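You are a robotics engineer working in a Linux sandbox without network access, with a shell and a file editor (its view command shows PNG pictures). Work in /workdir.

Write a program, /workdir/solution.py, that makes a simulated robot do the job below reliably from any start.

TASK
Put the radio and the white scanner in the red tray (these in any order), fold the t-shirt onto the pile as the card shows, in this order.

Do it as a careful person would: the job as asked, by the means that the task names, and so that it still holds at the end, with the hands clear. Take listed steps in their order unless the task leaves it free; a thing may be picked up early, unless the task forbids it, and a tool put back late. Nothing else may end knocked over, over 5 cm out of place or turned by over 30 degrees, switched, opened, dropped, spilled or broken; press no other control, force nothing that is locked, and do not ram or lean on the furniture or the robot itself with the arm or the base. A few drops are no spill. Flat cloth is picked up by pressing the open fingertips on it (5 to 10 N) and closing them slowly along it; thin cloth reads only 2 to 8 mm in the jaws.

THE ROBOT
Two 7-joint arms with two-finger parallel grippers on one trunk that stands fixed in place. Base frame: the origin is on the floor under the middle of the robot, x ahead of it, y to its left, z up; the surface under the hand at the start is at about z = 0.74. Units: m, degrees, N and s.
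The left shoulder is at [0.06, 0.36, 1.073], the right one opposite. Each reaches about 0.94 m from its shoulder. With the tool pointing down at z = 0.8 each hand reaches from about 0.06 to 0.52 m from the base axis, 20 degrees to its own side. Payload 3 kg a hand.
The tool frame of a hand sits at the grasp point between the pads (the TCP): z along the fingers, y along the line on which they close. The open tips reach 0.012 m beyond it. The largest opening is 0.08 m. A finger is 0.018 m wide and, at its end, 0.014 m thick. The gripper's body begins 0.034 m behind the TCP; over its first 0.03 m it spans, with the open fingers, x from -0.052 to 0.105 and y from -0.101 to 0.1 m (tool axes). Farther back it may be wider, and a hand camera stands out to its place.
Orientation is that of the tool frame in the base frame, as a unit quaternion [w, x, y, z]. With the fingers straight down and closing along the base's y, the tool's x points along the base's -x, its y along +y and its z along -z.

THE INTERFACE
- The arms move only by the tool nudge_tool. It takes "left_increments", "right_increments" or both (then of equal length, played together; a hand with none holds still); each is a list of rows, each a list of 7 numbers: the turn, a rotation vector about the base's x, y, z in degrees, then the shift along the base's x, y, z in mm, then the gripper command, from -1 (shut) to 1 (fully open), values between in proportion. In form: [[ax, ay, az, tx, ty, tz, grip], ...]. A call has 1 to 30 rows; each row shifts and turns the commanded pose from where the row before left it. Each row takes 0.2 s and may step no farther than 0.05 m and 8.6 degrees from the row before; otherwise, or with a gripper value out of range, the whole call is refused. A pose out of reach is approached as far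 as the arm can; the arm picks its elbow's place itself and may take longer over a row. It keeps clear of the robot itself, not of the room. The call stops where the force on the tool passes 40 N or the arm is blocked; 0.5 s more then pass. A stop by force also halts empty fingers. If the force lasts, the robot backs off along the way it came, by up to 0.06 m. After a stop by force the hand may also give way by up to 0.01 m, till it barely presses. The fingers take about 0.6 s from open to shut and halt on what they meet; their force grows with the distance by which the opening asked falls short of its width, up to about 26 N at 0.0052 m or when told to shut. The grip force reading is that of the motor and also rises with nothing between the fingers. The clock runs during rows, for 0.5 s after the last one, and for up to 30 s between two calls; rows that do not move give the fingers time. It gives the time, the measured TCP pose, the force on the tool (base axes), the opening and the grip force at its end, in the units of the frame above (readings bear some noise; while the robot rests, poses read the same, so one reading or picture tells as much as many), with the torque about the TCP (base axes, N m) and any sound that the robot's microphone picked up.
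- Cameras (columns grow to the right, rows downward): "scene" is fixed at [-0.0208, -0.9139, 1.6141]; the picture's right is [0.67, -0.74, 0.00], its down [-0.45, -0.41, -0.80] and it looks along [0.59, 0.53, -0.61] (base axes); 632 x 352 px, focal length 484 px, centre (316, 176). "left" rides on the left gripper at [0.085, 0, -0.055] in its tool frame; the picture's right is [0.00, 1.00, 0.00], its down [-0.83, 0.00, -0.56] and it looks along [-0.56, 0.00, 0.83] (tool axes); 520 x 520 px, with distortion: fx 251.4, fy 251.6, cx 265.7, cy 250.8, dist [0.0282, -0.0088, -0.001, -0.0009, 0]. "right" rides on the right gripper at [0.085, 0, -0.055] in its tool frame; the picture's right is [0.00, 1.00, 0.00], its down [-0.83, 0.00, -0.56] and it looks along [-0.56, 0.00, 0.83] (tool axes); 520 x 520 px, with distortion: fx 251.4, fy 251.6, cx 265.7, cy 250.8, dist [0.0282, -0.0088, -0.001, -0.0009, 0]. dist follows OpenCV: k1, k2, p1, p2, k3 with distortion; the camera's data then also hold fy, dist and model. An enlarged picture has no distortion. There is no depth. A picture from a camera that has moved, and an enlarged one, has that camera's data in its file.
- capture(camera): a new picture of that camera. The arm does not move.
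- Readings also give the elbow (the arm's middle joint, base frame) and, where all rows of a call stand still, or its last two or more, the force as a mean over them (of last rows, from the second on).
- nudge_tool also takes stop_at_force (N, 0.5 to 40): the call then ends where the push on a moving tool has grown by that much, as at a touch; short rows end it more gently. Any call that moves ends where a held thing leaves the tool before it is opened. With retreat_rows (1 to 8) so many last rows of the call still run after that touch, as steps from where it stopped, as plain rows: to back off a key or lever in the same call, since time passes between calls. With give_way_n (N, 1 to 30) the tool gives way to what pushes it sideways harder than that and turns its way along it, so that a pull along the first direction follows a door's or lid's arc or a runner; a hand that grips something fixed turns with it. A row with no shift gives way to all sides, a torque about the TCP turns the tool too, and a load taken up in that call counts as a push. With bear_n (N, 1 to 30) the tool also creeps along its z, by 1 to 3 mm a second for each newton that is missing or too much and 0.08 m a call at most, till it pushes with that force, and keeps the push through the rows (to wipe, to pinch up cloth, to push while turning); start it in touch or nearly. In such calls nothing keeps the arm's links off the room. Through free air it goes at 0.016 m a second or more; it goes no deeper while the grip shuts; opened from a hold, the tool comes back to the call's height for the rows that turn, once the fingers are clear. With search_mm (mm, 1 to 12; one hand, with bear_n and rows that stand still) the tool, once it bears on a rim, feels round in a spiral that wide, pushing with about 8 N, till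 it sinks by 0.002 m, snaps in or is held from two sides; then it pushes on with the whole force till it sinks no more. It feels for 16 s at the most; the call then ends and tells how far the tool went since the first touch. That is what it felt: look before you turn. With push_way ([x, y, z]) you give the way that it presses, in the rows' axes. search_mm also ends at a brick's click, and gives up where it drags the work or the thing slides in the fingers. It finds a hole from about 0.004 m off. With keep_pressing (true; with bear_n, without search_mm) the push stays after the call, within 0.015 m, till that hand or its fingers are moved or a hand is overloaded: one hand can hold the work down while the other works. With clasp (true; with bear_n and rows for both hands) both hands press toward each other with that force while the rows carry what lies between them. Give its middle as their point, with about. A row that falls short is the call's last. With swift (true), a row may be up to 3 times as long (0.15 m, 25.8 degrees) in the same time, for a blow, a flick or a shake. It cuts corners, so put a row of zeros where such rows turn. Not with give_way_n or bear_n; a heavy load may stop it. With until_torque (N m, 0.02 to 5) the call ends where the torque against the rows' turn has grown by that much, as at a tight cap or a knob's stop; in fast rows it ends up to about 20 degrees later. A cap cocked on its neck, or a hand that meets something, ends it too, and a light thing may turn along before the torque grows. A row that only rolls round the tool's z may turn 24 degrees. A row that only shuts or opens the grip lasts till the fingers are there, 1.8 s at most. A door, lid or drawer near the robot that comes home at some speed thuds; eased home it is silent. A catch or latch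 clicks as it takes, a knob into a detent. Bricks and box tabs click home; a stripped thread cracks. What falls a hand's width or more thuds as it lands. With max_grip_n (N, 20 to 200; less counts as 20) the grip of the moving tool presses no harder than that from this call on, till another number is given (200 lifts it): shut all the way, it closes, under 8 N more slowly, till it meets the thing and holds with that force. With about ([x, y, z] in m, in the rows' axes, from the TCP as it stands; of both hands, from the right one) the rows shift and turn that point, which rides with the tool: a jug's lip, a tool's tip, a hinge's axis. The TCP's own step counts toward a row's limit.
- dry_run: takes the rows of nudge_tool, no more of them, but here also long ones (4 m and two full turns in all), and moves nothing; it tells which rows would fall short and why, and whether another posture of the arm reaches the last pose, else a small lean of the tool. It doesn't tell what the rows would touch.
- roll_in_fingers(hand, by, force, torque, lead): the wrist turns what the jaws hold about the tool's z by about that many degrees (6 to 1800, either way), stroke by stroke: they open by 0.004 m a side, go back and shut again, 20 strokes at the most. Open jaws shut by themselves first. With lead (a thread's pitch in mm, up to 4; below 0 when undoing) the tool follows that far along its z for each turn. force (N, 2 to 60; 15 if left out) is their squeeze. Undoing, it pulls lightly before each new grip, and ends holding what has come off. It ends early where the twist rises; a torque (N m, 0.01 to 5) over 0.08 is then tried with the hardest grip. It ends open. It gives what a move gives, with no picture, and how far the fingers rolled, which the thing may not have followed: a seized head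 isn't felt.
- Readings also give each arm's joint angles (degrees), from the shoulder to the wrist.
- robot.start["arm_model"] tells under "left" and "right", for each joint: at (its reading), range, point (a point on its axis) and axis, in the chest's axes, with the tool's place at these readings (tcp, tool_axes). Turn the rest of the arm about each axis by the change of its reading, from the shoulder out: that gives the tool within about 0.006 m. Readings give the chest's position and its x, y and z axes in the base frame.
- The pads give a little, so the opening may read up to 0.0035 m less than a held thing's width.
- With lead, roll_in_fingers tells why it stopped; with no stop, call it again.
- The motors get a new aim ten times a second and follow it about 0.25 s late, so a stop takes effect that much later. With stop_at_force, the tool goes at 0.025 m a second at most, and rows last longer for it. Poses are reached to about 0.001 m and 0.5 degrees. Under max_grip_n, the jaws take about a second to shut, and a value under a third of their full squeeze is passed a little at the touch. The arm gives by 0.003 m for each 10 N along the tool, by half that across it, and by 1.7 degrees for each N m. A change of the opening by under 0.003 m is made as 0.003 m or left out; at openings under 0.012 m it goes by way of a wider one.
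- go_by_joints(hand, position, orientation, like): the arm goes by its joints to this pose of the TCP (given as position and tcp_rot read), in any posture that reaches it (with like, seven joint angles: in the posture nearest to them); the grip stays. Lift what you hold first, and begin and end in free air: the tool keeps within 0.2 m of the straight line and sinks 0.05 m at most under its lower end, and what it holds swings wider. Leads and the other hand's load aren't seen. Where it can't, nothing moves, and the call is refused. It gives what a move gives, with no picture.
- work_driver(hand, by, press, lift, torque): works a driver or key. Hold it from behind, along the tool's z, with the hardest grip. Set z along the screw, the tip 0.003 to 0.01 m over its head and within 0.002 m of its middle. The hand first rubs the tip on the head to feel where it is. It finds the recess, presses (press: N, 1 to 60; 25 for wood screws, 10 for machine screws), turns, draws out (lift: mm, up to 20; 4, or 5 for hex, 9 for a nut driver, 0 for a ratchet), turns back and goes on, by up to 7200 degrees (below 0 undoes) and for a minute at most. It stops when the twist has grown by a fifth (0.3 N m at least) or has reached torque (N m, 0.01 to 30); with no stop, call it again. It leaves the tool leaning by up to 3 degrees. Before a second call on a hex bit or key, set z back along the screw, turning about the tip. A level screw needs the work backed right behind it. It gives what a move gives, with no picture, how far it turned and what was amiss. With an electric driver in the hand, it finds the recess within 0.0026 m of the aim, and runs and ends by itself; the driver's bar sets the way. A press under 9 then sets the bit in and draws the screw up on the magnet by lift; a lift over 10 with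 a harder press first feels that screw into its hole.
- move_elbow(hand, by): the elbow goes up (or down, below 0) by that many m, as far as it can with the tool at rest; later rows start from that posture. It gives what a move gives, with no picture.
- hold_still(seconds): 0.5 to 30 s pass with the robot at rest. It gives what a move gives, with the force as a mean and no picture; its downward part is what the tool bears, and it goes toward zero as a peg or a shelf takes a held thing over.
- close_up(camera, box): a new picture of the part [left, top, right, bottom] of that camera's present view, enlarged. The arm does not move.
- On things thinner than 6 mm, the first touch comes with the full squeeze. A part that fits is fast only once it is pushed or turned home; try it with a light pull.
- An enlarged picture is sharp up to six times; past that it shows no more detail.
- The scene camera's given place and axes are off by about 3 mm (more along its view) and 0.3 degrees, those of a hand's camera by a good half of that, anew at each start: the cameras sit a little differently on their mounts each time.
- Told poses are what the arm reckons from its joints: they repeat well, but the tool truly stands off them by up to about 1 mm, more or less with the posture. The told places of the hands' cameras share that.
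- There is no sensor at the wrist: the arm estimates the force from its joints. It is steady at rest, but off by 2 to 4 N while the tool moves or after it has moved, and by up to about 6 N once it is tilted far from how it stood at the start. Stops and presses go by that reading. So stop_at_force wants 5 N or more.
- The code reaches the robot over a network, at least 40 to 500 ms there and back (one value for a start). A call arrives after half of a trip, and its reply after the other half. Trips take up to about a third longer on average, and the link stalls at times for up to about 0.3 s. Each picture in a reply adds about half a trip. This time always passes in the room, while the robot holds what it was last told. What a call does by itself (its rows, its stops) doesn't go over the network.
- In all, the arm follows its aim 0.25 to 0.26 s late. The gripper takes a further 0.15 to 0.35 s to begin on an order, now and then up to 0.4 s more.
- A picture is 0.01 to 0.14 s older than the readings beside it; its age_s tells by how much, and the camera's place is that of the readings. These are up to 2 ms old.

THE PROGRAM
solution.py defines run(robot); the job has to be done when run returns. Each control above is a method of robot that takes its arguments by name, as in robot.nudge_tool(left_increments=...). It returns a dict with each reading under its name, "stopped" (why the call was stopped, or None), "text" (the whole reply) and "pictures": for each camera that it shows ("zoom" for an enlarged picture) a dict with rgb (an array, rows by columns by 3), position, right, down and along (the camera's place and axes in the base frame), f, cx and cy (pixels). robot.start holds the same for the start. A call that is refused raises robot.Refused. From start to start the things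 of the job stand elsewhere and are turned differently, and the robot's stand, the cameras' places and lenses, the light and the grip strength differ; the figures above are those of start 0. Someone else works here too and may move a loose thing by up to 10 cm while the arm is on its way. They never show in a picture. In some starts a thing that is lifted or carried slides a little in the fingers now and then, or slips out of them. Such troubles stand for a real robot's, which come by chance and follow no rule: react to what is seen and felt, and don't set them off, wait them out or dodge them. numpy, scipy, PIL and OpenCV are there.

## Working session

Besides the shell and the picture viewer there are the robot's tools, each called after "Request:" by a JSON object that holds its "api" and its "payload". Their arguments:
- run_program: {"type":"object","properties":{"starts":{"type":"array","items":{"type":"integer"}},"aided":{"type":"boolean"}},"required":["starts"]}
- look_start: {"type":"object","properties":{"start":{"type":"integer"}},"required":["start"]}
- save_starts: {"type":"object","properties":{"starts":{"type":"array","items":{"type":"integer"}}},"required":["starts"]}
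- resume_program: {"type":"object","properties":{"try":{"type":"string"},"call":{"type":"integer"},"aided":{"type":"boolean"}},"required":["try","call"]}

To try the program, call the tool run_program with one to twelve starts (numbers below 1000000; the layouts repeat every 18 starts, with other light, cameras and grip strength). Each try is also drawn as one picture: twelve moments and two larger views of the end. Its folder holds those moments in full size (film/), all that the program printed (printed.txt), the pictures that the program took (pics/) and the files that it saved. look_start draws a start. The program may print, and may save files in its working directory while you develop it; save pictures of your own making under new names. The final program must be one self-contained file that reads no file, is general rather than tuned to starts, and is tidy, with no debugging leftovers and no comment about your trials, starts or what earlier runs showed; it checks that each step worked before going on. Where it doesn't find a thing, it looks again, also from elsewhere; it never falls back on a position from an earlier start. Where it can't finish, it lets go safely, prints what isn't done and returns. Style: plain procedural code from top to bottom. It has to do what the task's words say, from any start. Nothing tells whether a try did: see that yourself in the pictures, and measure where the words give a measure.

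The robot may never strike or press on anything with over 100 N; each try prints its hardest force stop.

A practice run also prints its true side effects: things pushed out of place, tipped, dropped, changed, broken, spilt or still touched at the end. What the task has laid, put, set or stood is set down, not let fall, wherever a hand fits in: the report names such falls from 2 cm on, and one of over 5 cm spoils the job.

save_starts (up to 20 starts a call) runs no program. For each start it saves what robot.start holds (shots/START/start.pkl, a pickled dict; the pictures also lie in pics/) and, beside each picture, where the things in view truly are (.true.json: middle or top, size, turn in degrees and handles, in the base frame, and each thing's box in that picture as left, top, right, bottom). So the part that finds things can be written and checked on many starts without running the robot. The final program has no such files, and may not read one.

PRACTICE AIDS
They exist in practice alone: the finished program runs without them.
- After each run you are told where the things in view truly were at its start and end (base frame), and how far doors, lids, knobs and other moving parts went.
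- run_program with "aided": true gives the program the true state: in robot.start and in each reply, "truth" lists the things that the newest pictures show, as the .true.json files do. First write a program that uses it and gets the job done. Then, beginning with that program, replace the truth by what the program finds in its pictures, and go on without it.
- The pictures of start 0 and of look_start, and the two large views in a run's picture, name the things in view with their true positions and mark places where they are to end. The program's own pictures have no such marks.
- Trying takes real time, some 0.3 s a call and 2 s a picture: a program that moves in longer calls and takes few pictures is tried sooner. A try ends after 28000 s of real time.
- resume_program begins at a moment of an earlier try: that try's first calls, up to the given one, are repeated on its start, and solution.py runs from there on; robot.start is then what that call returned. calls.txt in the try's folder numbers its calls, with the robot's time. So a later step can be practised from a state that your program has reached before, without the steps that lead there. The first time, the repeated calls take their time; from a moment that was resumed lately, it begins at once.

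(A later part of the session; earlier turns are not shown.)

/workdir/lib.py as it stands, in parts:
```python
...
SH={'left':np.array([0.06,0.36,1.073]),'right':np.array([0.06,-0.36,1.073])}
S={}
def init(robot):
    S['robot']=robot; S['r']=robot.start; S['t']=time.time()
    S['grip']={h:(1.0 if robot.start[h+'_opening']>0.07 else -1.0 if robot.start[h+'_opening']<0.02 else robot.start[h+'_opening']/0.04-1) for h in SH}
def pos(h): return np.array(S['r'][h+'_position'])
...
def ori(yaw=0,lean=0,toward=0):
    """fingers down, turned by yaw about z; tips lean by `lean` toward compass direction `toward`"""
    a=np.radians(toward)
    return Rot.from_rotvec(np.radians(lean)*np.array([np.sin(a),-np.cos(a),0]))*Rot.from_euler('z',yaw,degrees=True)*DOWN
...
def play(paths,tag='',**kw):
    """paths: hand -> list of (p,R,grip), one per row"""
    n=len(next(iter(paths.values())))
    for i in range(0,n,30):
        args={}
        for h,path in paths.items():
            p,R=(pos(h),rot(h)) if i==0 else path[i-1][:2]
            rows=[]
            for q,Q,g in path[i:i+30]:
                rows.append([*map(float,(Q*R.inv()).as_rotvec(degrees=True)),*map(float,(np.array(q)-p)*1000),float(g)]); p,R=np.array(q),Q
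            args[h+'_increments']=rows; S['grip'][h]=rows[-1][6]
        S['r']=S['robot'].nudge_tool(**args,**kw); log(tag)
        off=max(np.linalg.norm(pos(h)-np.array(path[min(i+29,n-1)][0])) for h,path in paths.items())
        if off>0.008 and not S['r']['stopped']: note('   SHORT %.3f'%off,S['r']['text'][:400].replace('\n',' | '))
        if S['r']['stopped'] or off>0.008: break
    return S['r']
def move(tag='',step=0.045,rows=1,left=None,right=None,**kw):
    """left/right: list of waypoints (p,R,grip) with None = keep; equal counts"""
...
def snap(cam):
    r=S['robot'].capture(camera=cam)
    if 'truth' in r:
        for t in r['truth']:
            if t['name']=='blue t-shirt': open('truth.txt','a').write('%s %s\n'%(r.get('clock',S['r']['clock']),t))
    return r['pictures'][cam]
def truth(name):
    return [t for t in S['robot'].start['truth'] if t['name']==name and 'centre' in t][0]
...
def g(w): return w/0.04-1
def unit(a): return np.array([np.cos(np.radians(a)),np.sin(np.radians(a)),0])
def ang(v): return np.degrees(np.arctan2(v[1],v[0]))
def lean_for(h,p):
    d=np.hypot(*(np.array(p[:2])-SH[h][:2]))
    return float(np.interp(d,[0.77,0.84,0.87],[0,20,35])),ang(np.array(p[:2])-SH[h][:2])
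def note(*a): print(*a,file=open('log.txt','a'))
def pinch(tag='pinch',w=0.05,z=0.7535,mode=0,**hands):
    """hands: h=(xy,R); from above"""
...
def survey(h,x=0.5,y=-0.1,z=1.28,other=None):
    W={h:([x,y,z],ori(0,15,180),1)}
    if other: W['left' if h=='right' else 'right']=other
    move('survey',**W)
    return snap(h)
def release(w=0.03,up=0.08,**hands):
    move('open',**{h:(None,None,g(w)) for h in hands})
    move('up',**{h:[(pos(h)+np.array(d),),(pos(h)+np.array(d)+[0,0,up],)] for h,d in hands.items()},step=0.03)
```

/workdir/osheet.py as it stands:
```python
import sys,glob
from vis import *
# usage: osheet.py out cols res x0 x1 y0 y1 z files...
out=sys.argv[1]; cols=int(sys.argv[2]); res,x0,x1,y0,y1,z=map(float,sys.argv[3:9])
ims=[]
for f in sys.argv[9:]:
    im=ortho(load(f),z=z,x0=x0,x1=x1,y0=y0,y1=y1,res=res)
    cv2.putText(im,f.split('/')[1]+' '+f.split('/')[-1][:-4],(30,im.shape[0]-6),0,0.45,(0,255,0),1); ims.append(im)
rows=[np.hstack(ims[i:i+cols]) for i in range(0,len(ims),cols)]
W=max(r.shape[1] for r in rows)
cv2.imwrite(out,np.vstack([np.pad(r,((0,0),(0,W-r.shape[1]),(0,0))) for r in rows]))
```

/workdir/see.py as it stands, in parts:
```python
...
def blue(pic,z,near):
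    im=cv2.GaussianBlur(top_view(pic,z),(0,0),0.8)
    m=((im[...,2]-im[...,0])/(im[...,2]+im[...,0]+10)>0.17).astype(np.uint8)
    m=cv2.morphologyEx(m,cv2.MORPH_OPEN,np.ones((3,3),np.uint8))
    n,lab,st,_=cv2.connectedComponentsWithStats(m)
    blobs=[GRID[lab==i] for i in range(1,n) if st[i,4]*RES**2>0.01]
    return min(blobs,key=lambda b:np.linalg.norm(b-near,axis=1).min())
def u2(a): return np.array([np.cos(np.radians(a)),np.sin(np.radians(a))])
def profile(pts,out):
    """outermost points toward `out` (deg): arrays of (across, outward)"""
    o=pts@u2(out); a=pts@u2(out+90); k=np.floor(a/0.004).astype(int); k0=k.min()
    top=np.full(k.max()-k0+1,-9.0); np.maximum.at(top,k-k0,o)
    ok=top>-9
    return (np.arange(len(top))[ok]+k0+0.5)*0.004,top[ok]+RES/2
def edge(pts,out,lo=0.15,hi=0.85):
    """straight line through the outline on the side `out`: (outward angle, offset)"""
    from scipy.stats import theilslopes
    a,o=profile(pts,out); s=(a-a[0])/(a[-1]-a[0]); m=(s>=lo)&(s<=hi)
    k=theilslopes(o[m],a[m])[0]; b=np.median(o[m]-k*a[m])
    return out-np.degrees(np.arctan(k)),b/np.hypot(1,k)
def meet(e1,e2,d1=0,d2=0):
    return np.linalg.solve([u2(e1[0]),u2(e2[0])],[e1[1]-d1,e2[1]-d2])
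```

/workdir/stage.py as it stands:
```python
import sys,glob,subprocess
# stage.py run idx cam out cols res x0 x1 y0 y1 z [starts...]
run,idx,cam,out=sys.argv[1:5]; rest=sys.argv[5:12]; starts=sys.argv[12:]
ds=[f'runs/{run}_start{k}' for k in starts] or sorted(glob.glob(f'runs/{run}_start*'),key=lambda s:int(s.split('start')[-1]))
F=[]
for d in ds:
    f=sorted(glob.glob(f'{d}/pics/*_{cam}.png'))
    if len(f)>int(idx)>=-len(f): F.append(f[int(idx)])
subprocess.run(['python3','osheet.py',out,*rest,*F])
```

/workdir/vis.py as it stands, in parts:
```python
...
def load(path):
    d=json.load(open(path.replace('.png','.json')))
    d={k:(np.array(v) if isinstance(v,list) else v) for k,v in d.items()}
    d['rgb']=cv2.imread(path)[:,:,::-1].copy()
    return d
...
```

Request:
{"api": "run_program", "payload": {"starts": [0,18,36,54]}}

```text
start 0: the program ran to its end; ended at 43 s after 15 calls; force stops 0; side effects: none; picture: runs/010_start0/film.png
truly, at the start (base frame, m): radio middle [0.536, 0.11, 0.753], turned 100.0 degrees; red tray top [0.52, 0.37, 0.744], turned -90.0 degrees; white scanner middle [0.646, 0.198, 0.751], turned 91.0 degrees; blue t-shirt middle [0.598, -0.207, 0.762], its own corners (two of the hem, then the upper outer ends) [[0.565, -0.283, 0.743], [0.381, -0.166, 0.742], [0.73, 0.066, 0.748], [0.513, -0.348, 0.741]], the middle of its top edge [0.802, -0.24, 0.742], 37% lying open; red tray middle [0.52, 0.37, 0.755], turned -90.0 degrees
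truly, at the end (base frame, m): radio middle [0.536, 0.11, 0.753], turned 100.0 degrees; red tray top [0.52, 0.37, 0.744], turned -90.0 degrees; white scanner middle [0.646, 0.198, 0.751], turned 91.0 degrees; blue t-shirt middle [0.598, -0.207, 0.762], its own corners (two of the hem, then the upper outer ends) [[0.565, -0.283, 0.743], [0.381, -0.166, 0.742], [0.73, 0.066, 0.748], [0.513, -0.348, 0.741]], the middle of its top edge [0.802, -0.24, 0.742], 37% lying open; folded blue t-shirt middle [0.5, -0.624, 0.769], turned -90.0 degrees; folded blue t-shirt middle [0.517, -0.62, 0.749], turned -93.0 degrees

start 18: the program ran to its end; ended at 46 s after 16 calls; force stops 0; side effects: none; picture: runs/010_start18/film.png
truly, at the start (base frame, m): radio middle [0.536, 0.11, 0.753], turned 100.0 degrees; red tray top [0.52, 0.37, 0.744], turned -90.0 degrees; white scanner middle [0.646, 0.198, 0.751], turned 91.0 degrees; blue t-shirt middle [0.598, -0.207, 0.762], its own corners (two of the hem, then the upper outer ends) [[0.565, -0.283, 0.743], [0.381, -0.166, 0.742], [0.73, 0.066, 0.748], [0.513, -0.348, 0.741]], the middle of its top edge [0.802, -0.24, 0.742], 37% lying open; red tray middle [0.52, 0.37, 0.755], turned -90.0 degrees
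truly, at the end (base frame, m): radio middle [0.536, 0.11, 0.753], turned 100.0 degrees; red tray top [0.52, 0.37, 0.744], turned -90.0 degrees; white scanner middle [0.646, 0.198, 0.751], turned 91.0 degrees; blue t-shirt middle [0.598, -0.207, 0.762], its own corners (two of the hem, then the upper outer ends) [[0.565, -0.283, 0.743], [0.381, -0.166, 0.742], [0.73, 0.066, 0.748], [0.513, -0.348, 0.741]], the middle of its top edge [0.802, -0.24, 0.742], 37% lying open; folded blue t-shirt middle [0.5, -0.624, 0.769], turned -90.0 degrees; folded blue t-shirt middle [0.517, -0.62, 0.749], turned -93.0 degrees

start 36: the program ran to its end; ended at 39 s after 15 calls; force stops 0; side effects: none; picture: runs/010_start36/film.png
truly, at the start (base frame, m): radio middle [0.536, 0.11, 0.753], turned 100.0 degrees; red tray top [0.52, 0.37, 0.744], turned -90.0 degrees; white scanner middle [0.646, 0.198, 0.751], turned 91.0 degrees; blue t-shirt middle [0.598, -0.207, 0.762], its own corners (two of the hem, then the upper outer ends) [[0.565, -0.283, 0.743], [0.381, -0.166, 0.742], [0.73, 0.066, 0.748], [0.513, -0.348, 0.741]], the middle of its top edge [0.802, -0.24, 0.742], 37% lying open; red tray middle [0.52, 0.37, 0.755], turned -90.0 degrees
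truly, at the end (base frame, m): radio middle [0.536, 0.11, 0.753], turned 100.0 degrees; red tray top [0.52, 0.37, 0.744], turned -90.0 degrees; white scanner middle [0.646, 0.198, 0.751], turned 91.0 degrees; blue t-shirt middle [0.598, -0.207, 0.762], its own corners (two of the hem, then the upper outer ends) [[0.565, -0.283, 0.743], [0.381, -0.166, 0.742], [0.73, 0.066, 0.748], [0.513, -0.348, 0.741]], the middle of its top edge [0.802, -0.24, 0.742], 37% lying open; folded blue t-shirt middle [0.5, -0.624, 0.769], turned -90.0 degrees; folded blue t-shirt middle [0.517, -0.62, 0.749], turned -93.0 degrees

start 54: the program ran to its end; ended at 41 s after 15 calls; force stops 0; side effects: none; picture: runs/010_start54/film.png
truly, at the start (base frame, m): radio middle [0.536, 0.109, 0.753], turned 100.0 degrees; red tray top [0.52, 0.37, 0.744], turned -90.0 degrees; white scanner middle [0.646, 0.198, 0.751], turned 91.0 degrees; blue t-shirt middle [0.598, -0.207, 0.762], its own corners (two of the hem, then the upper outer ends) [[0.565, -0.284, 0.743], [0.381, -0.167, 0.742], [0.73, 0.066, 0.748], [0.513, -0.348, 0.741]], the middle of its top edge [0.802, -0.241, 0.742], 37% lying open; red tray middle [0.52, 0.37, 0.755], turned -90.0 degrees
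truly, at the end (base frame, m): radio middle [0.536, 0.109, 0.753], turned 100.0 degrees; red tray top [0.52, 0.37, 0.744], turned -90.0 degrees; white scanner middle [0.646, 0.198, 0.751], turned 91.0 degrees; blue t-shirt middle [0.598, -0.207, 0.762], its own corners (two of the hem, then the upper outer ends) [[0.565, -0.284, 0.743], [0.381, -0.167, 0.742], [0.73, 0.066, 0.748], [0.513, -0.348, 0.741]], the middle of its top edge [0.802, -0.241, 0.742], 37% lying open; folded blue t-shirt middle [0.499, -0.624, 0.769], turned -90.0 degrees; folded blue t-shirt middle [0.516, -0.621, 0.749], turned -93.0 degrees
```

```bash
cd /workdir; for k in 0 18 36 54; do echo == $k; sed 's/ F\[[^]]*\] o0.[0-9]*//g' runs/010_start$k/log.txt | grep -v -E "^(left_|right_|chest|clock)" | cut -c1-330; done
```

```text
== 0
over         t=5.5 real=4 l [0.68 0.23 0.88] r [ 0.464 -0.02   0.92 ] 
lean         t=7.8 real=5 l [0.68  0.23  0.875] r [0.465 0.23  0.875] 
drag         t=9.7 real=6 l [0.68  0.379 1.03 ] r [0.466 0.379 1.031] 
back         t=13.0 real=8 l [0.68  0.062 0.969] r [0.465 0.062 0.969] 
land         t=15.4 real=10 l [ 0.68  -0.051  0.87 ] r [ 0.465 -0.05   0.87 ] 
[11.9, 45.6, 22.8, 89.8, 10.2, 35.6, -161.1] [14.3, 12.7, 22.7, 140.8, 36.5, 19.1, 2.3]
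land         t=16.8 real=11 l [ 0.68 -0.1   0.87] r [ 0.465 -0.101  0.87 ] 
[16.9, 50.1, 21.9, 81.5, 8.1, 38.5, -156.1] [9.5, 9.1, 22.6, 144.9, 41.1, 20.8, -6.2]
land         t=18.9 real=12 l [ 0.68 -0.15  0.87] r [ 0.465 -0.151  0.87 ] 
[22.4, 55.6, 20.8, 71.6, 5.8, 40.6, -151.5] [5.6, 6.0, 20.8, 148.1, 43.5, 23.3, -14.1]
land         t=20.9 real=14 l [ 0.681 -0.201  0.87 ] r [ 0.464 -0.2    0.871] 
[28.3, 63.8, 19.6, 56.0, 3.6, 46.6, -147.2] [2.0, 3.3, 18.1, 150.8, 44.8, 25.6, -20.5]
left joints allow a turn about the tool's z of: [70.0, -280.0]
right joints allow a turn about the tool's z of: [140.0, -190.0]
clear        t=26.6 real=18 l [0.45 0.25 1.  ] r [ 0.651 -0.051  0.999] 
corners      t=29.4 real=20 l [0.463 0.163 0.88 ] r [0.68  0.15  0.861] 
   SHORT 0.024 clock: 29.4 | left_position: [0.4634, 0.1633, 0.8795] | left_tcp_rot: [-0.001, 0.002, 1.0, 0.0] | left_wrist_force: [-1.4, 0.1, 2.7] | left_ft_torque: [0.0, -0.08, -0.06] | left_opening: 0.0 | left_grip_force: 19.6 | left_joint angles: [25.7, 3.8, 0.2, 147.3, 0.0, 29.0, 25.7] | left_elbow: [0.153, 0.315, 1.383] | 
raise        t=31.2 real=22 l [0.463 0.15  0.904] r [0.679 0.133 0.898] 
   SHORT 0.297 clock: 31.2 | left_position: [0.4631, 0.1495, 0.9039] | left_tcp_rot: [-0.001, 0.001, 1.0, 0.0] | left_wrist_force: [-3.0, 0.6, 0.8] | left_ft_torque: [0.04, -0.29, -0.08] | left_opening: 0.0 | left_grip_force: 19.7 | left_joint angles: [26.5, 1.0, 1.1, 145.8, 0.1, 33.2, 27.4] | left_elbow: [0.138, 0.3188, 1.3871]
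swing        t=37.1 real=25 l [ 0.689 -0.249  1.161] r [ 0.69  -0.47   1.159] 
[36.3, 43.5, 13.0, 59.2, -18.8, 34.0, -36.4] [-42.5, 6.3, 33.5, 103.2, -1.1, 56.5, 80.5]
place        t=42.1 real=29 l [ 0.33 -0.25  0.88] r [ 0.346 -0.471  0.891] 
   SHORT 0.019 clock: 42.1 | left_position: [0.3298, -0.2504, 0.88] | left_tcp_rot: [0.093, 0.7, 0.702, 0.091] | left_wrist_force: [1.2, 3.1, 3.7] | left_ft_torque: [-0.06, 0.1, -0.1] | left_opening: 0.0 | left_grip_force: 20.1 | left_joint angles: [60.5, 32.3, 8.6, 103.9, -28.2, 41.7, -1.4] | left_elbow: [0.1659, 0.1469, 1.297]
[60.5, 32.3, 8.6, 103.9, -28.2, 41.7, -1.4] [-68.8, -41.2, 66.1, 173.7, 81.7, 38.5, 12.7]
== 18
over         t=5.4 real=3 l [0.679 0.23  0.88 ] r [ 0.464 -0.02   0.92 ] 
lean         t=7.3 real=5 l [0.68  0.229 0.876] r [0.465 0.23  0.875] 
drag         t=9.0 real=6 l [0.68 0.38 1.03] r [0.465 0.38  1.03 ] 
back         t=12.2 real=8 l [0.682 0.063 0.97 ] r [0.465 0.061 0.97 ] 
land         t=14.4 real=9 l [ 0.68  -0.051  0.87 ] r [ 0.465 -0.05   0.87 ] 
[24.9, 43.8, 10.3, 87.5, -8.4, 39.6, -142.5] [11.6, 12.9, 27.3, 145.9, 23.8, 4.4, 13.8]
land         t=16.2 real=11 l [ 0.68  -0.101  0.87 ] r [ 0.466 -0.101  0.87 ] 
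[29.2, 49.2, 9.9, 77.4, -9.7, 44.4, -138.4] [-2.2, 10.2, 37.3, 149.8, 34.1, 4.9, 0.0]
land         t=18.0 real=12 l [ 0.681 -0.15   0.871] r [ 0.464 -0.15   0.87 ] 
[33.1, 56.5, 10.1, 64.1, -10.4, 50.3, -136.3] [-12.1, 7.0, 43.2, 152.7, 44.5, 6.9, -13.1]
land         t=19.1 real=13 l [ 0.679 -0.2    0.869] r [ 0.465 -0.2    0.87 ] 
[38.0, 68.3, 9.8, 42.5, -10.8, 59.8, -134.4] [-19.0, 3.8, 44.5, 154.3, 56.0, 10.8, -29.5]
left joints allow a turn about the tool's z of: [80.0, -100.0]
right joints allow a turn about the tool's z of: [30.0, -90.0]
clear        t=24.6 real=17 l [0.45 0.25 1.  ] r [ 0.652 -0.051  0.999] 
turn         t=27.9 real=20 l [0.451 0.25  1.   ] r [ 0.65  -0.049  1.001] 
corners      t=32.5 real=23 l [0.466 0.15  0.86 ] r [0.68 0.15 0.86] 
raise        t=33.9 real=24 l [0.465 0.108 0.943] r [0.68  0.093 0.972] 
   SHORT 0.242 clock: 33.9 | left_position: [0.4646, 0.1084, 0.9431] | left_tcp_rot: [0.0, -0.003, 1.0, -0.002] | left_wrist_force: [0.6, -0.8, 0.6] | left_ft_torque: [0.21, 0.17, 0.0] | left_opening: 0.0 | left_grip_force: 23.6 | left_joint angles: [120.5, -26.8, -88.9, 138.7, -37.0, 48.2, 58.6] | left_elbow: [0.2029, 0.4399, 1
swing        t=40.8 real=27 l [ 0.689 -0.249  1.161] r [ 0.69 -0.47  1.16] 
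[55.8, 44.0, -18.7, 59.8, 14.4, 33.0, -51.7] [-83.1, 27.3, 85.1, 101.8, -30.0, 62.2, -81.5]
place        t=45.7 real=31 l [ 0.33  -0.252  0.879] r [ 0.345 -0.47   0.891] 
   SHORT 0.019 clock: 45.7 | left_position: [0.3296, -0.2515, 0.8791] | left_tcp_rot: [0.094, 0.702, 0.7, 0.093] | left_wrist_force: [0.3, -1.1, -0.3] | left_ft_torque: [0.34, 0.11, 0.03] | left_opening: 0.0 | left_grip_force: 23.2 | left_joint angles: [91.3, 34.9, -24.9, 104.7, -0.6, 37.9, -18.7] | left_elbow: [0.0889, 0.1171, 
[91.3, 34.9, -24.9, 104.7, -0.6, 37.9, -18.7] [-69.1, -42.1, 66.3, 173.8, 81.5, 39.7, -167.1]
== 36
over         t=5.4 real=3 l [0.679 0.23  0.88 ] r [ 0.465 -0.02   0.919] 
lean         t=7.5 real=4 l [0.68  0.231 0.874] r [0.465 0.23  0.875] 
drag         t=9.3 real=6 l [0.679 0.379 1.03 ] r [0.465 0.379 1.03 ] 
back         t=12.4 real=8 l [0.681 0.062 0.97 ] r [0.464 0.062 0.97 ] 
land         t=14.1 real=10 l [ 0.68 -0.05  0.87] r [ 0.464 -0.051  0.87 ] 
[34.1, 40.6, -0.6, 95.9, -10.6, 24.4, -137.2] [29.2, 12.8, 9.3, 150.0, 7.5, -7.5, 30.4]
land         t=16.0 real=11 l [ 0.68 -0.1   0.87] r [ 0.466 -0.101  0.87 ] 
[38.6, 45.5, -2.0, 87.1, -9.6, 28.6, -134.7] [10.0, 10.8, 21.7, 155.1, 1.8, -10.0, 28.7]
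land         t=17.9 real=12 l [ 0.681 -0.15   0.87 ] r [ 0.465 -0.15   0.87 ] 
[41.1, 51.5, -1.4, 75.8, -10.1, 34.2, -132.4] [-19.6, 10.0, 40.9, 158.9, -13.5, -10.1, 33.2]
land         t=19.0 real=13 l [ 0.68  -0.2    0.869] r [ 0.465 -0.201  0.87 ] 
[43.7, 59.6, -1.0, 60.8, -10.4, 41.6, -130.2] [-40.1, 10.0, 51.2, 161.6, -25.0, -10.7, 34.6]
left joints allow a turn about the tool's z of: [90.0, -180.0]
right joints allow a turn about the tool's z of: [0.0, -80.0]
clear        t=24.6 real=17 l [0.45 0.25 1.  ] r [ 0.65 -0.05  1.  ] 
corners      t=27.9 real=19 l [0.464 0.151 0.863] r [0.68  0.149 0.861] 
raise        t=29.2 real=20 l [0.464 0.124 0.917] r [0.68  0.112 0.935] 
   SHORT 0.272 clock: 29.2 | left_position: [0.4638, 0.1235, 0.9174] | left_tcp_rot: [-0.001, -0.696, 0.718, -0.001] | left_wrist_force: [0.6, 0.8, 0.5] | left_ft_torque: [-0.03, 0.09, -0.14] | left_opening: 0.0 | left_grip_force: 23.8 | left_joint angles: [34.0, 1.1, -3.7, 143.2, 0.3, 35.7, 118.4] | left_elbow: [0.1361, 0.3151,
swing        t=33.9 real=23 l [ 0.689 -0.25   1.16 ] r [ 0.69  -0.469  1.161] 
[40.9, 43.1, 5.6, 59.5, -11.8, 33.2, 50.6] [-81.6, 21.3, 80.5, 102.4, -22.8, 60.0, 4.4]
place        t=38.0 real=27 l [ 0.33 -0.25  0.88] r [ 0.345 -0.471  0.89 ] 
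   SHORT 0.018 clock: 38.0 | left_position: [0.33, -0.2501, 0.8797] | left_tcp_rot: [0.132, -0.002, 0.991, -0.002] | left_wrist_force: [1.4, 0.6, -0.5] | left_ft_torque: [-0.4, 0.25, -0.02] | left_opening: 0.0 | left_grip_force: 23.1 | left_joint angles: [66.4, 32.0, 2.1, 104.3, -23.8, 40.3, 86.1] | left_elbow: [0.152, 0.1421, 1
[66.4, 32.0, 2.1, 104.3, -23.8, 40.3, 86.1] [-69.2, -41.4, 66.5, 173.8, 81.9, 38.8, -77.2]
== 54
over         t=5.4 real=3 l [0.68  0.23  0.881] r [ 0.464 -0.019  0.92 ] 
lean         t=8.0 real=5 l [0.68  0.23  0.875] r [0.466 0.229 0.875] 
drag         t=10.4 real=6 l [0.68 0.38 1.03] r [0.466 0.381 1.032] 
back         t=13.5 real=9 l [0.68  0.062 0.97 ] r [0.465 0.061 0.968] 
land         t=15.7 real=11 l [ 0.68 -0.05  0.87] r [ 0.465 -0.049  0.87 ] 
[24.9, 48.6, 11.7, 76.1, -10.1, 56.0, -141.4] [10.8, 12.9, 26.1, 141.0, 34.2, 18.8, 4.1]
land         t=17.5 real=12 l [ 0.68 -0.1   0.87] r [ 0.465 -0.101  0.87 ] 
[29.4, 56.1, 11.8, 62.4, -11.1, 62.8, -139.0] [5.3, 9.3, 26.7, 145.2, 40.5, 20.1, -6.2]
land         t=18.7 real=13 l [ 0.68  -0.151  0.87 ] r [ 0.465 -0.151  0.87 ] 
[34.8, 68.5, 11.6, 39.6, -11.3, 72.5, -137.6] [1.4, 6.0, 25.0, 148.3, 42.6, 22.7, -12.9]
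land         t=20.6 real=15 l [ 0.68  -0.157  0.871] r [ 0.465 -0.176  0.87 ] 
   SHORT 0.043 clock: 20.6 | left_position: [0.6797, -0.1569, 0.8709] | left_tcp_rot: [0.002, 1.0, 0.003, 0.002] | left_wrist_force: [0.5, -0.9, -0.4] | left_ft_torque: [0.01, 0.03, 0.12] | left_opening: 0.0 | left_grip_force: 21.7 | left_joint angles: [37.4, 78.7, 11.6, 20.3, -11.5, 81.1, -138.2] | left_elbow: [0.309, 0.149, 1.
[37.4, 78.7, 11.6, 20.3, -11.5, 81.1, -138.2] [-0.4, 4.7, 23.7, 149.6, 43.3, 24.1, -16.4]
left hand out of reach, approached as far as the arm can: row 1 (row 1: the arm is stretched; short by 0.017 m and 0.0 degrees)
left joints allow a turn about the tool's z of: [70.0, -260.0]
right joints allow a turn about the tool's z of: [130.0, -190.0]
clear        t=27.2 real=20 l [0.451 0.247 1.   ] r [ 0.65 -0.05  1.  ] 
corners      t=31.0 real=23 l [0.464 0.157 0.868] r [0.68 0.15 0.86] 
   SHORT 0.011 clock: 31.0 | left_position: [0.4635, 0.1572, 0.8685] | left_tcp_rot: [0.0, 0.002, 1.0, -0.001] | left_wrist_force: [-0.9, 0.2, 0.3] | left_ft_torque: [-0.06, -0.03, 0.09] | left_opening: 0.0 | left_grip_force: 21.7 | left_joint angles: [24.5, 5.8, 2.1, 146.9, -0.3, 27.3, 26.6] | left_elbow: [0.1629, 0.3101, 1.379
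raise        t=32.0 real=24 l [0.464 0.129 0.921] r [0.68  0.114 0.935] 
   SHORT 0.272 clock: 32.0 | left_position: [0.4636, 0.1292, 0.921] | left_tcp_rot: [0.0, 0.002, 1.0, -0.001] | left_wrist_force: [-1.2, 1.4, -0.3] | left_ft_torque: [-0.14, -0.06, 0.02] | left_opening: 0.0 | left_grip_force: 22.2 | left_joint angles: [26.0, 0.1, 3.8, 143.6, 0.0, 36.2, 29.5] | left_elbow: [0.132, 0.3188, 1.3892]
swing        t=36.8 real=27 l [ 0.69  -0.25   1.159] r [ 0.69  -0.471  1.161] 
[35.6, 43.7, 14.2, 59.3, -19.6, 33.9, -36.0] [-62.2, 8.9, 54.7, 102.9, -5.5, 57.1, 83.5]
place        t=40.4 real=30 l [ 0.33 -0.25  0.88] r [ 0.346 -0.469  0.891] 
   SHORT 0.019 clock: 40.4 | left_position: [0.3297, -0.2501, 0.8805] | left_tcp_rot: [0.095, 0.701, 0.7, 0.095] | left_wrist_force: [1.0, 0.6, 0.4] | left_ft_torque: [0.01, 0.05, 0.05] | left_opening: 0.0 | left_grip_force: 22.1 | left_joint angles: [59.7, 32.3, 9.5, 103.9, -29.6, 41.9, -0.8] | left_elbow: [0.168, 0.148, 1.2971
[59.7, 32.3, 9.5, 103.9, -29.6, 41.9, -0.8] [-69.4, -42.7, 67.0, 173.7, 82.2, 40.3, 13.0]
```

```bash
cd /workdir; python3 - <<'E'
s=open('lib.py').read()
s=s.replace("""S['r']['text'][:400].replace('\\n',' | ')""","""' | '.join(l for l in S['r']['text'].split('\\n') if not l.startswith(('left_','right_','chest','clock')) and 'allow a turn' not in l)[:300]""")
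open('lib.py','w').write(s)
E
python3 stage.py 009 1 right tmp/a.png 2 0.0006 0.28 0.72 -0.82 -0.43 0.779 18 162; python3 - <<'E'
import json,glob
for k in range(18):
    out=[]
    for c in ('scene','right','left'):
        for t in json.load(open(f'/workdir/shots/{k}/pics/000_{c}.true.json'))['things']:
            if t['name'].startswith('folded') and (t.get('centre'),t.get('size'),t.get('yaw')) not in out: out.append((t.get('centre'),t.get('size'),t.get('yaw')))
    print(k,out)
E
```

```text
0 []
1 []
2 []
3 []
4 []
5 []
6 []
7 []
8 []
9 []
10 []
11 []
12 []
13 []
14 []
15 []
16 []
17 []
```

View /workdir/tmp/a.png

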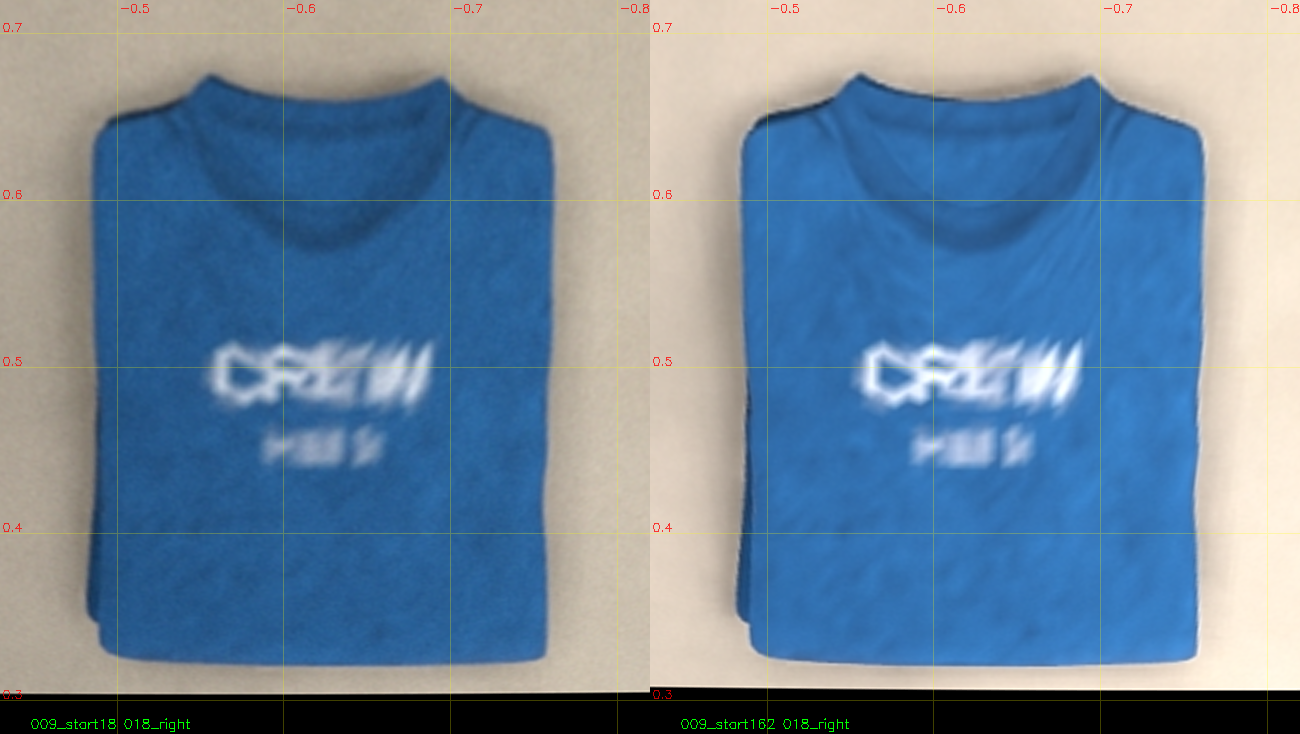

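```bash
cd /workdir; python3 - <<'E'
s=open('see.py').read()
s=s.replace("""    k=theilslopes(o[m],a[m])[0]; b=np.median(o[m]-k*a[m])
""","""    a,o=a[m],o[m]; k=theilslopes(o,a)[0]; b=np.median(o-k*a)
    good=np.abs(o-k*a-b)<max(0.004,np.median(np.abs(o-k*a-b))*1.5)
    k,b=np.polyfit(a[good],o[good],1)
""")
s+='''def end(pts,out,depth):
    d=pts@u2(out); return pts[d>d.max()-depth]
'''
open('see.py','w').write(s)
E
cat > exp.py <<'E'
import os, itertools
def P(xy,z): return [xy[0],xy[1],z]
def arc(p,q,R0,R1,high=0.85,angles=(45,80,110,140,165),end=0.768):
    p,q=np.array(p[:2]),np.array(q[:2]); c=(p+q)/2; r=np.linalg.norm(q-p)/2
    sl=Slerp([0,180],Rot.concatenate([R0,R1]))
    W=[(P(c+(p-c)*np.cos(np.radians(t)),0.757+high*r*np.sin(np.radians(t))+0.008*t/180),sl(t)) for t in angles]
    return W+[(P(q,end),R1)]
def look(x,y,z,near,h='right',zz=0.743):
    other=([0.45,0.45,1.15],ori(0),1)
    return blue(survey(h,x=x,y=y,z=z,other=other),zz,near)
def pile_at(c,z=0.772):
    pts=blue(survey('right',x=c[0]+0.1,y=c[1],z=1.22,other=([0.45,0.45,1.15],ori(0),1)),z,c)
    a=(edge(pts,90)[0]+edge(pts,270)[0]+edge(pts,180)[0]-540)/3
    l,r,n=edge(pts,a+90),edge(pts,a+270),edge(pts,a+180)
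    q=(meet(n,l)+meet(n,r))/2; L=(pts@u2(a)).max()-q@u2(a); c=q+u2(a)*L/2
    W=np.linalg.norm(meet(n,l,0.17)-meet(n,r,0.17))
    note('pile',c.round(4),round(a,1),round(L,4),round(W,4))
    return c,a,L,W
def stow():
    tray=truth('red tray')['centre']
    for name,dx in (('radio',-0.055),('white scanner',0.055)):
      for k in range(4):
        t=truth(name) if k==0 else [t for t in S['robot'].capture(camera='left')['truth'] if t['name']==name][0]
        c=np.array(t['centre']); yaw=(t['yaw']+90)%180-90
        R=ori(yaw)
        move('down',left=[(c+[0,0,0.12],R,1),([*c[:2],0.756],R,1)])
        move('shut',left=(None,None,-1),rows=1)
        yaw2=90 if yaw>45 else -90 if yaw<-45 else 0
        q=np.array([tray[0]+dx,tray[1],0.762])
        r=move('carry',left=[([*c[:2],0.80],),(q+[0,0,0.04],ori(yaw2)),(q,)])
        move('up',left=[(None,None,0.6),(None,None,0.6),(pos('left')+[0,0,0.15],)])
        if not r['stopped']: break
def run(robot):
    init(robot)
    k=(int(os.getcwd().split('start')[-1])//18)%12
    fclose,wc,path=list(itertools.product(('y','x'),(0.03,0.042,0.055),(0,1)))[k]
    note(fclose,wc,path)
    stow()
    sh=truth('blue t-shirt'); tray=truth('red tray')['centre']
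    xe=tray[0]-0.245; dy=tray[1]-0.37
    home,home_a,Lp,Wp=pile_at(np.array([xe+0.225,-0.62+dy]))
    H=np.array(sh['own_corners'][1]); T=np.array(sh['own_corners'][2])
    a=ang(T-H)-33.6
    Ra=Rot.from_euler('z',a,degrees=True)
    pS=T+Ra.apply([0.056,-0.054,0]); uS=0.118; vS=0.275
    pH=H+0.03*unit(a+45)+0.017*unit(a-45); uH,vH=0.65,0.223
    l,t=lean_for('right',pS)
    RS=ori(a+25,l,a+25)
    move('park',right=([pS[0]-0.05,pS[1]-0.05,0.95],RS,g(0.05)))
    pinch(right=(pS,RS))
    RH=ori(min(a+45,ang(pH-SH['left'])+100))
    move('carryS',right=[(pos('right')+[0,0,0.08],),([T[0]-0.05,T[1]-0.44,1.04],ori(-60))],left=[([0.45,0.35,1.05],None,g(0.05)),([0.4,0.1,0.92],RH)])
    pinch(left=(pH,RH))
    yH=0.25+dy-0.03; yS=yH-(uH-uS)-0.005; dv=vS-vH
    xn=max(0.345,xe+0.07); xc=xn+0.24; xf=xc+0.14
    x0=xe-0.02
    move('lift',left=[(pos('left')+[0,0.02,0.1],),([xe+0.12,yH-0.12,1.1],ori(-45)),([x0,yH,1.40],ori(-90)),([x0,yH,1.28],)],
         right=[(pos('right')+[0,0,0.03],),([xe+0.25,yS-0.05,1.25],),([x0+0.03,yS,1.40+dv],ori(-90)),([x0+0.03,yS,1.28+dv],)])
    RL=ori(-90,30,0)
    xH=xc+vH; xS=xc+vS
    move('lay',left=[([xH-0.24,yH,1.0],),([xH-0.025,yH,0.85],RL)]+arc([xH,yH],[2*xf-xH+0.01,yH],RL,ori(-90,20,0),angles=(80,110,140,165)),
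         right=[([xS-0.24,yS,1.0],),([xS-0.025,yS,0.85],RL)]+arc([xS,yS],[2*xf-xS+0.005,yS],RL,ori(-90,20,0),angles=(80,110,140,165)),step=0.035)
    release(left=[-0.02,0,0.005],right=[-0.02,0,0.005])
    # near fold
    W=0.278
    pts=look(0.6,-0.1+dy,1.28,[xc,dy-0.1])
    far=edge(pts,0,0.05,0.9); b=far[0]
    low=end(pts,b+90,0.25); low=end(low,b+180,0.2)
    side=edge(low,b+180); hem=edge(low,b+90)
    pH=meet(side,hem,0.017,0.03)
    ac,o=profile(pts,b-90); rS=0.135; vs=far[1]-W-rS
    pS=vs*u2(b)+(np.interp(vs,ac,o)-0.022)*u2(b-90)
    note('far',np.round([far,side,hem,pH,pS],4).tolist())
    mirror=lambda p,less:p+(2*(far[1]-W-p@u2(b))-less)*u2(b)
    RH=ori(b-90)
    move('over',left=(P(pH+[0.05,0],0.9),RH,g(0.05)),right=(P(pS+[0.05,0],0.9),RH,g(0.05)))
    pinch(left=(pH,RH),right=(pS,RH))
    move('nearfold',left=arc(pH,mirror(pH,0),RH,ori(b-90,20,180)),right=arc(pS,mirror(pS,0.018),RH,ori(b-90,20,180),end=0.772),step=0.03)
    release(left=[0.02,0,0.005],right=[0.02,0,0.005])
    # hem fold
    pts=look(0.62,-0.1+dy,1.28,[xc,dy-0.1],zz=0.745)
    far=edge(pts,0); near=edge(pts,180); b=(far[0]+near[0]-180)/2
    low=end(pts,b+90,0.15)
    hem=edge(low,b+90); top=(pts@u2(b+90)).min()
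    pL=meet(edge(low,b),hem,0.03,0.015); pR=meet(edge(low,b+180),hem,0.03,0.015)
    note('strip',np.round([far,near,hem,pL,pR],4).tolist(),top)
    RL=ori(b-180); RR=ori(b)
    move('over',left=[([0.55,0.35+dy,1.0],ori(-90),g(0.045)),(P(pL,0.88),RL)],right=[([0.5,-0.1+dy,1.0],RR,g(0.045)),(P(pR-[0,0.25],0.92),)])
    pinch(left=(pL,RL),w=0.045,z=0.755)
    RL=ori(b-180,30,-90); RR1=ori(b,20,90)
    move('lean',left=[(P(pL,0.775),),(P(pL,0.785),RL)],right=[(None,),(P(pR-[0,0.02],0.83),ori(b,10,90))])
    pinch(right=(pR,ori(b,10,90)),w=0.045,z=0.758)
    e=u2(b+90); L=pL@e-top; D=0.23
    d1=D-0.105; d2=D-L+0.22
    move('drag',left=[(P(pL,0.84),),(P(pL+e*d1*0.5,0.98),),(P(pL+e*d1,1.03),),(P(pL+e*(d1-0.2),1.04),),(P(pL+e*d2,0.97),)],
         right=[(P(pR,0.84),RR1),(P(pR+e*d1*0.5,0.98),),(P(pR+e*d1,1.03),),(P(pR+e*(d1-0.2),1.04),),(P(pR+e*d2,0.97),)],step=0.035)
    pic=snap('left'); pts=blue(pic,0.744,(pL+pR)/2+e*(d2-0.12))
    pts=pts[(pts@e>pL@e+d2-0.33)&(pts@e<pL@e+d2-0.03)]; top=(pts@e).min()
    r=robot.capture(camera='scene'); neck=np.array([t for t in r['truth'] if t['name']=='blue t-shirt'][0]['neck'][:2])
    d3=(neck@e-0.018)+0.035-pL@e
    note('neck',neck,'top',top,neck@e-0.018,d3)
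    RL2=ori(b-180,20,-25); RR2=ori(b,20,70)
    move('land',left=[(P(pL+e*(d3+0.06),0.86),RL2),(P(pL+e*d3,0.78),)],right=[(P(pR+e*(d3+0.06),0.86),RR2),(P(pR+e*d3,0.78),)],step=0.03)
    release(left=[0,-0.02,0.005],right=[0,-0.02,0.005])
    move('clear',left=([0.6,0.2,1.0],ori(-90)),right=([0.5,-0.2,1.0],))
    pts=look(0.65,0.0+dy,1.2,[xc,dy],zz=0.75)
    far=edge(pts,0); near=edge(pts,180); b=(far[0]+near[0]-180)/2
    fo=edge(pts,b+90); top=(pts@u2(b+90)).min()
    note('packet',np.round([far,near,fo],4).tolist(),top)
    # pile nearer
    yp=pts[:,1].min()-0.03-Wp/2
    f=u2(home_a); s=u2(home_a+90); q=home-s*(Wp/2+0.009); R=ori(home_a+90)
    move('behind',right=[(P(q-s*0.03,0.95),R,1),(P(q-s*0.03,0.80),)])
    move('slide',right=[(P(q-s*0.03,0.76),),(P(q+[0,yp-home[1]],0.76),),(P(q+[0,yp-home[1]-0.02],0.76),),(P(q+[0,yp-home[1]-0.02],0.86),)],step=0.025)
    pc,pa,_,_=pile_at(np.array([home[0],yp]))
    # turn over
    e=u2(b+90); ins=wc/2-0.008
    if fclose=='y':
        pL=meet(near,fo,0.03,ins); pR=meet(far,fo,0.03,ins); yl=yr=b
        RL=ori(yl); RR=ori(yr,lean_for('right',pR)[0]+5,b)
    else:
        pL=meet(near,fo,ins,0.022); pR=meet(far,fo,ins,0.022); yl=b-90; yr=b+90
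        RL=ori(yl); RR=ori(yr,lean_for('right',pR)[0]+10,b+90)
    move('over',left=(P(pL,0.9),RL,g(wc)),right=([0.68,-0.15+dy,1.0],RR,g(wc)))
    pinch(left=(pL,RL),w=wc,z=0.758)
    RL=ori(yl,25,b-90)
    move('lean',left=[(P(pL,0.77),),(P(pL,0.775),RL)],right=[(None,),(P(pR,0.84),)])
    pinch(right=(pR,RR),w=wc,z=0.758)
    snap('scene')
    half=np.linalg.norm(pL-pR)/2+(0.004 if fclose=='y' else 0); m=(pL+pR)/2
    f=u2(pa); q=pc-f*Lp/2; hang=q+f*(Lp+(0.04 if path==0 else 0.015))
    Wl=[];Wr=[]
    def at(m,z,turn,ll,lr):
        u=u2(b+turn)*half
        Wl.append((P(m-u,z),ori(yl+turn,*ll))); Wr.append((P(m+u,z),ori(yr+turn,*lr)))
    tt=pa-90-b
    at(m-e*0.02,0.85,0,(25,-90),(20,45)); at(m-e*0.12,1.02,0,(25,-90),(20,45)); m1=m-e*0.26; at(m1,1.17,0,(25,-90),(20,45))
    for t in (0.33,0.67,1): at(m1+(hang-m1)*t,1.17,tt*t,(25+15*t,-90+55*t),(20,45-45*t))
    move('raise',left=Wl,right=Wr,step=0.035); snap('scene')
    Wl=[];Wr=[]
    if path==0:
        at(hang,1.125,tt,(40,-35),(20,0)); at(q+f*0.27,1.06,tt,(30,-25),(20,0))
    else: at(q+f*0.27,1.05,tt,(30,-25),(20,0))
    at(q+f*0.13,0.94,tt,(20,-15),(10,0)); at(q+f*0.04,0.85,tt,(15,0),(0,0)); at(q+f*0.01,0.805,tt,(15,0),(0,0))
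    move('place',left=Wl,right=Wr,step=0.025); snap('scene')
    release(w=0.04,left=[-0.025,0,0.01],right=[-0.025,0,0.01])
    move('clear',left=[([0.4,0.0,1.05],),([0.45,0.3,1.1],ori(-45))],right=[([0.45,yp-0.1,1.05],),([0.55,yp-0.05,1.15],ori(0))])
    pile_at(pc,0.785)
    # pile back
    s=u2(pa+90); q=pc+s*(Wp/2+0.009); R=ori(pa+90,30,pa-90); d=home-pc
    move('beside',right=[(P(q+s*0.04,0.95),R,1),(P(q+s*0.04,0.80),)])
    move('slide',right=[(P(q+s*0.04,0.7615),),(P(q+s*0.005,0.7615),),(P(q+d+s*0.005,0.7615),),(P(q+d+s*0.03,0.7615),),(P(q+d+s*0.05,0.86),)],step=0.025)
    pile_at(home,0.785)
    snap('scene')
E
cat lib.py see.py exp.py > solution.py
```

```text
(no output)
```

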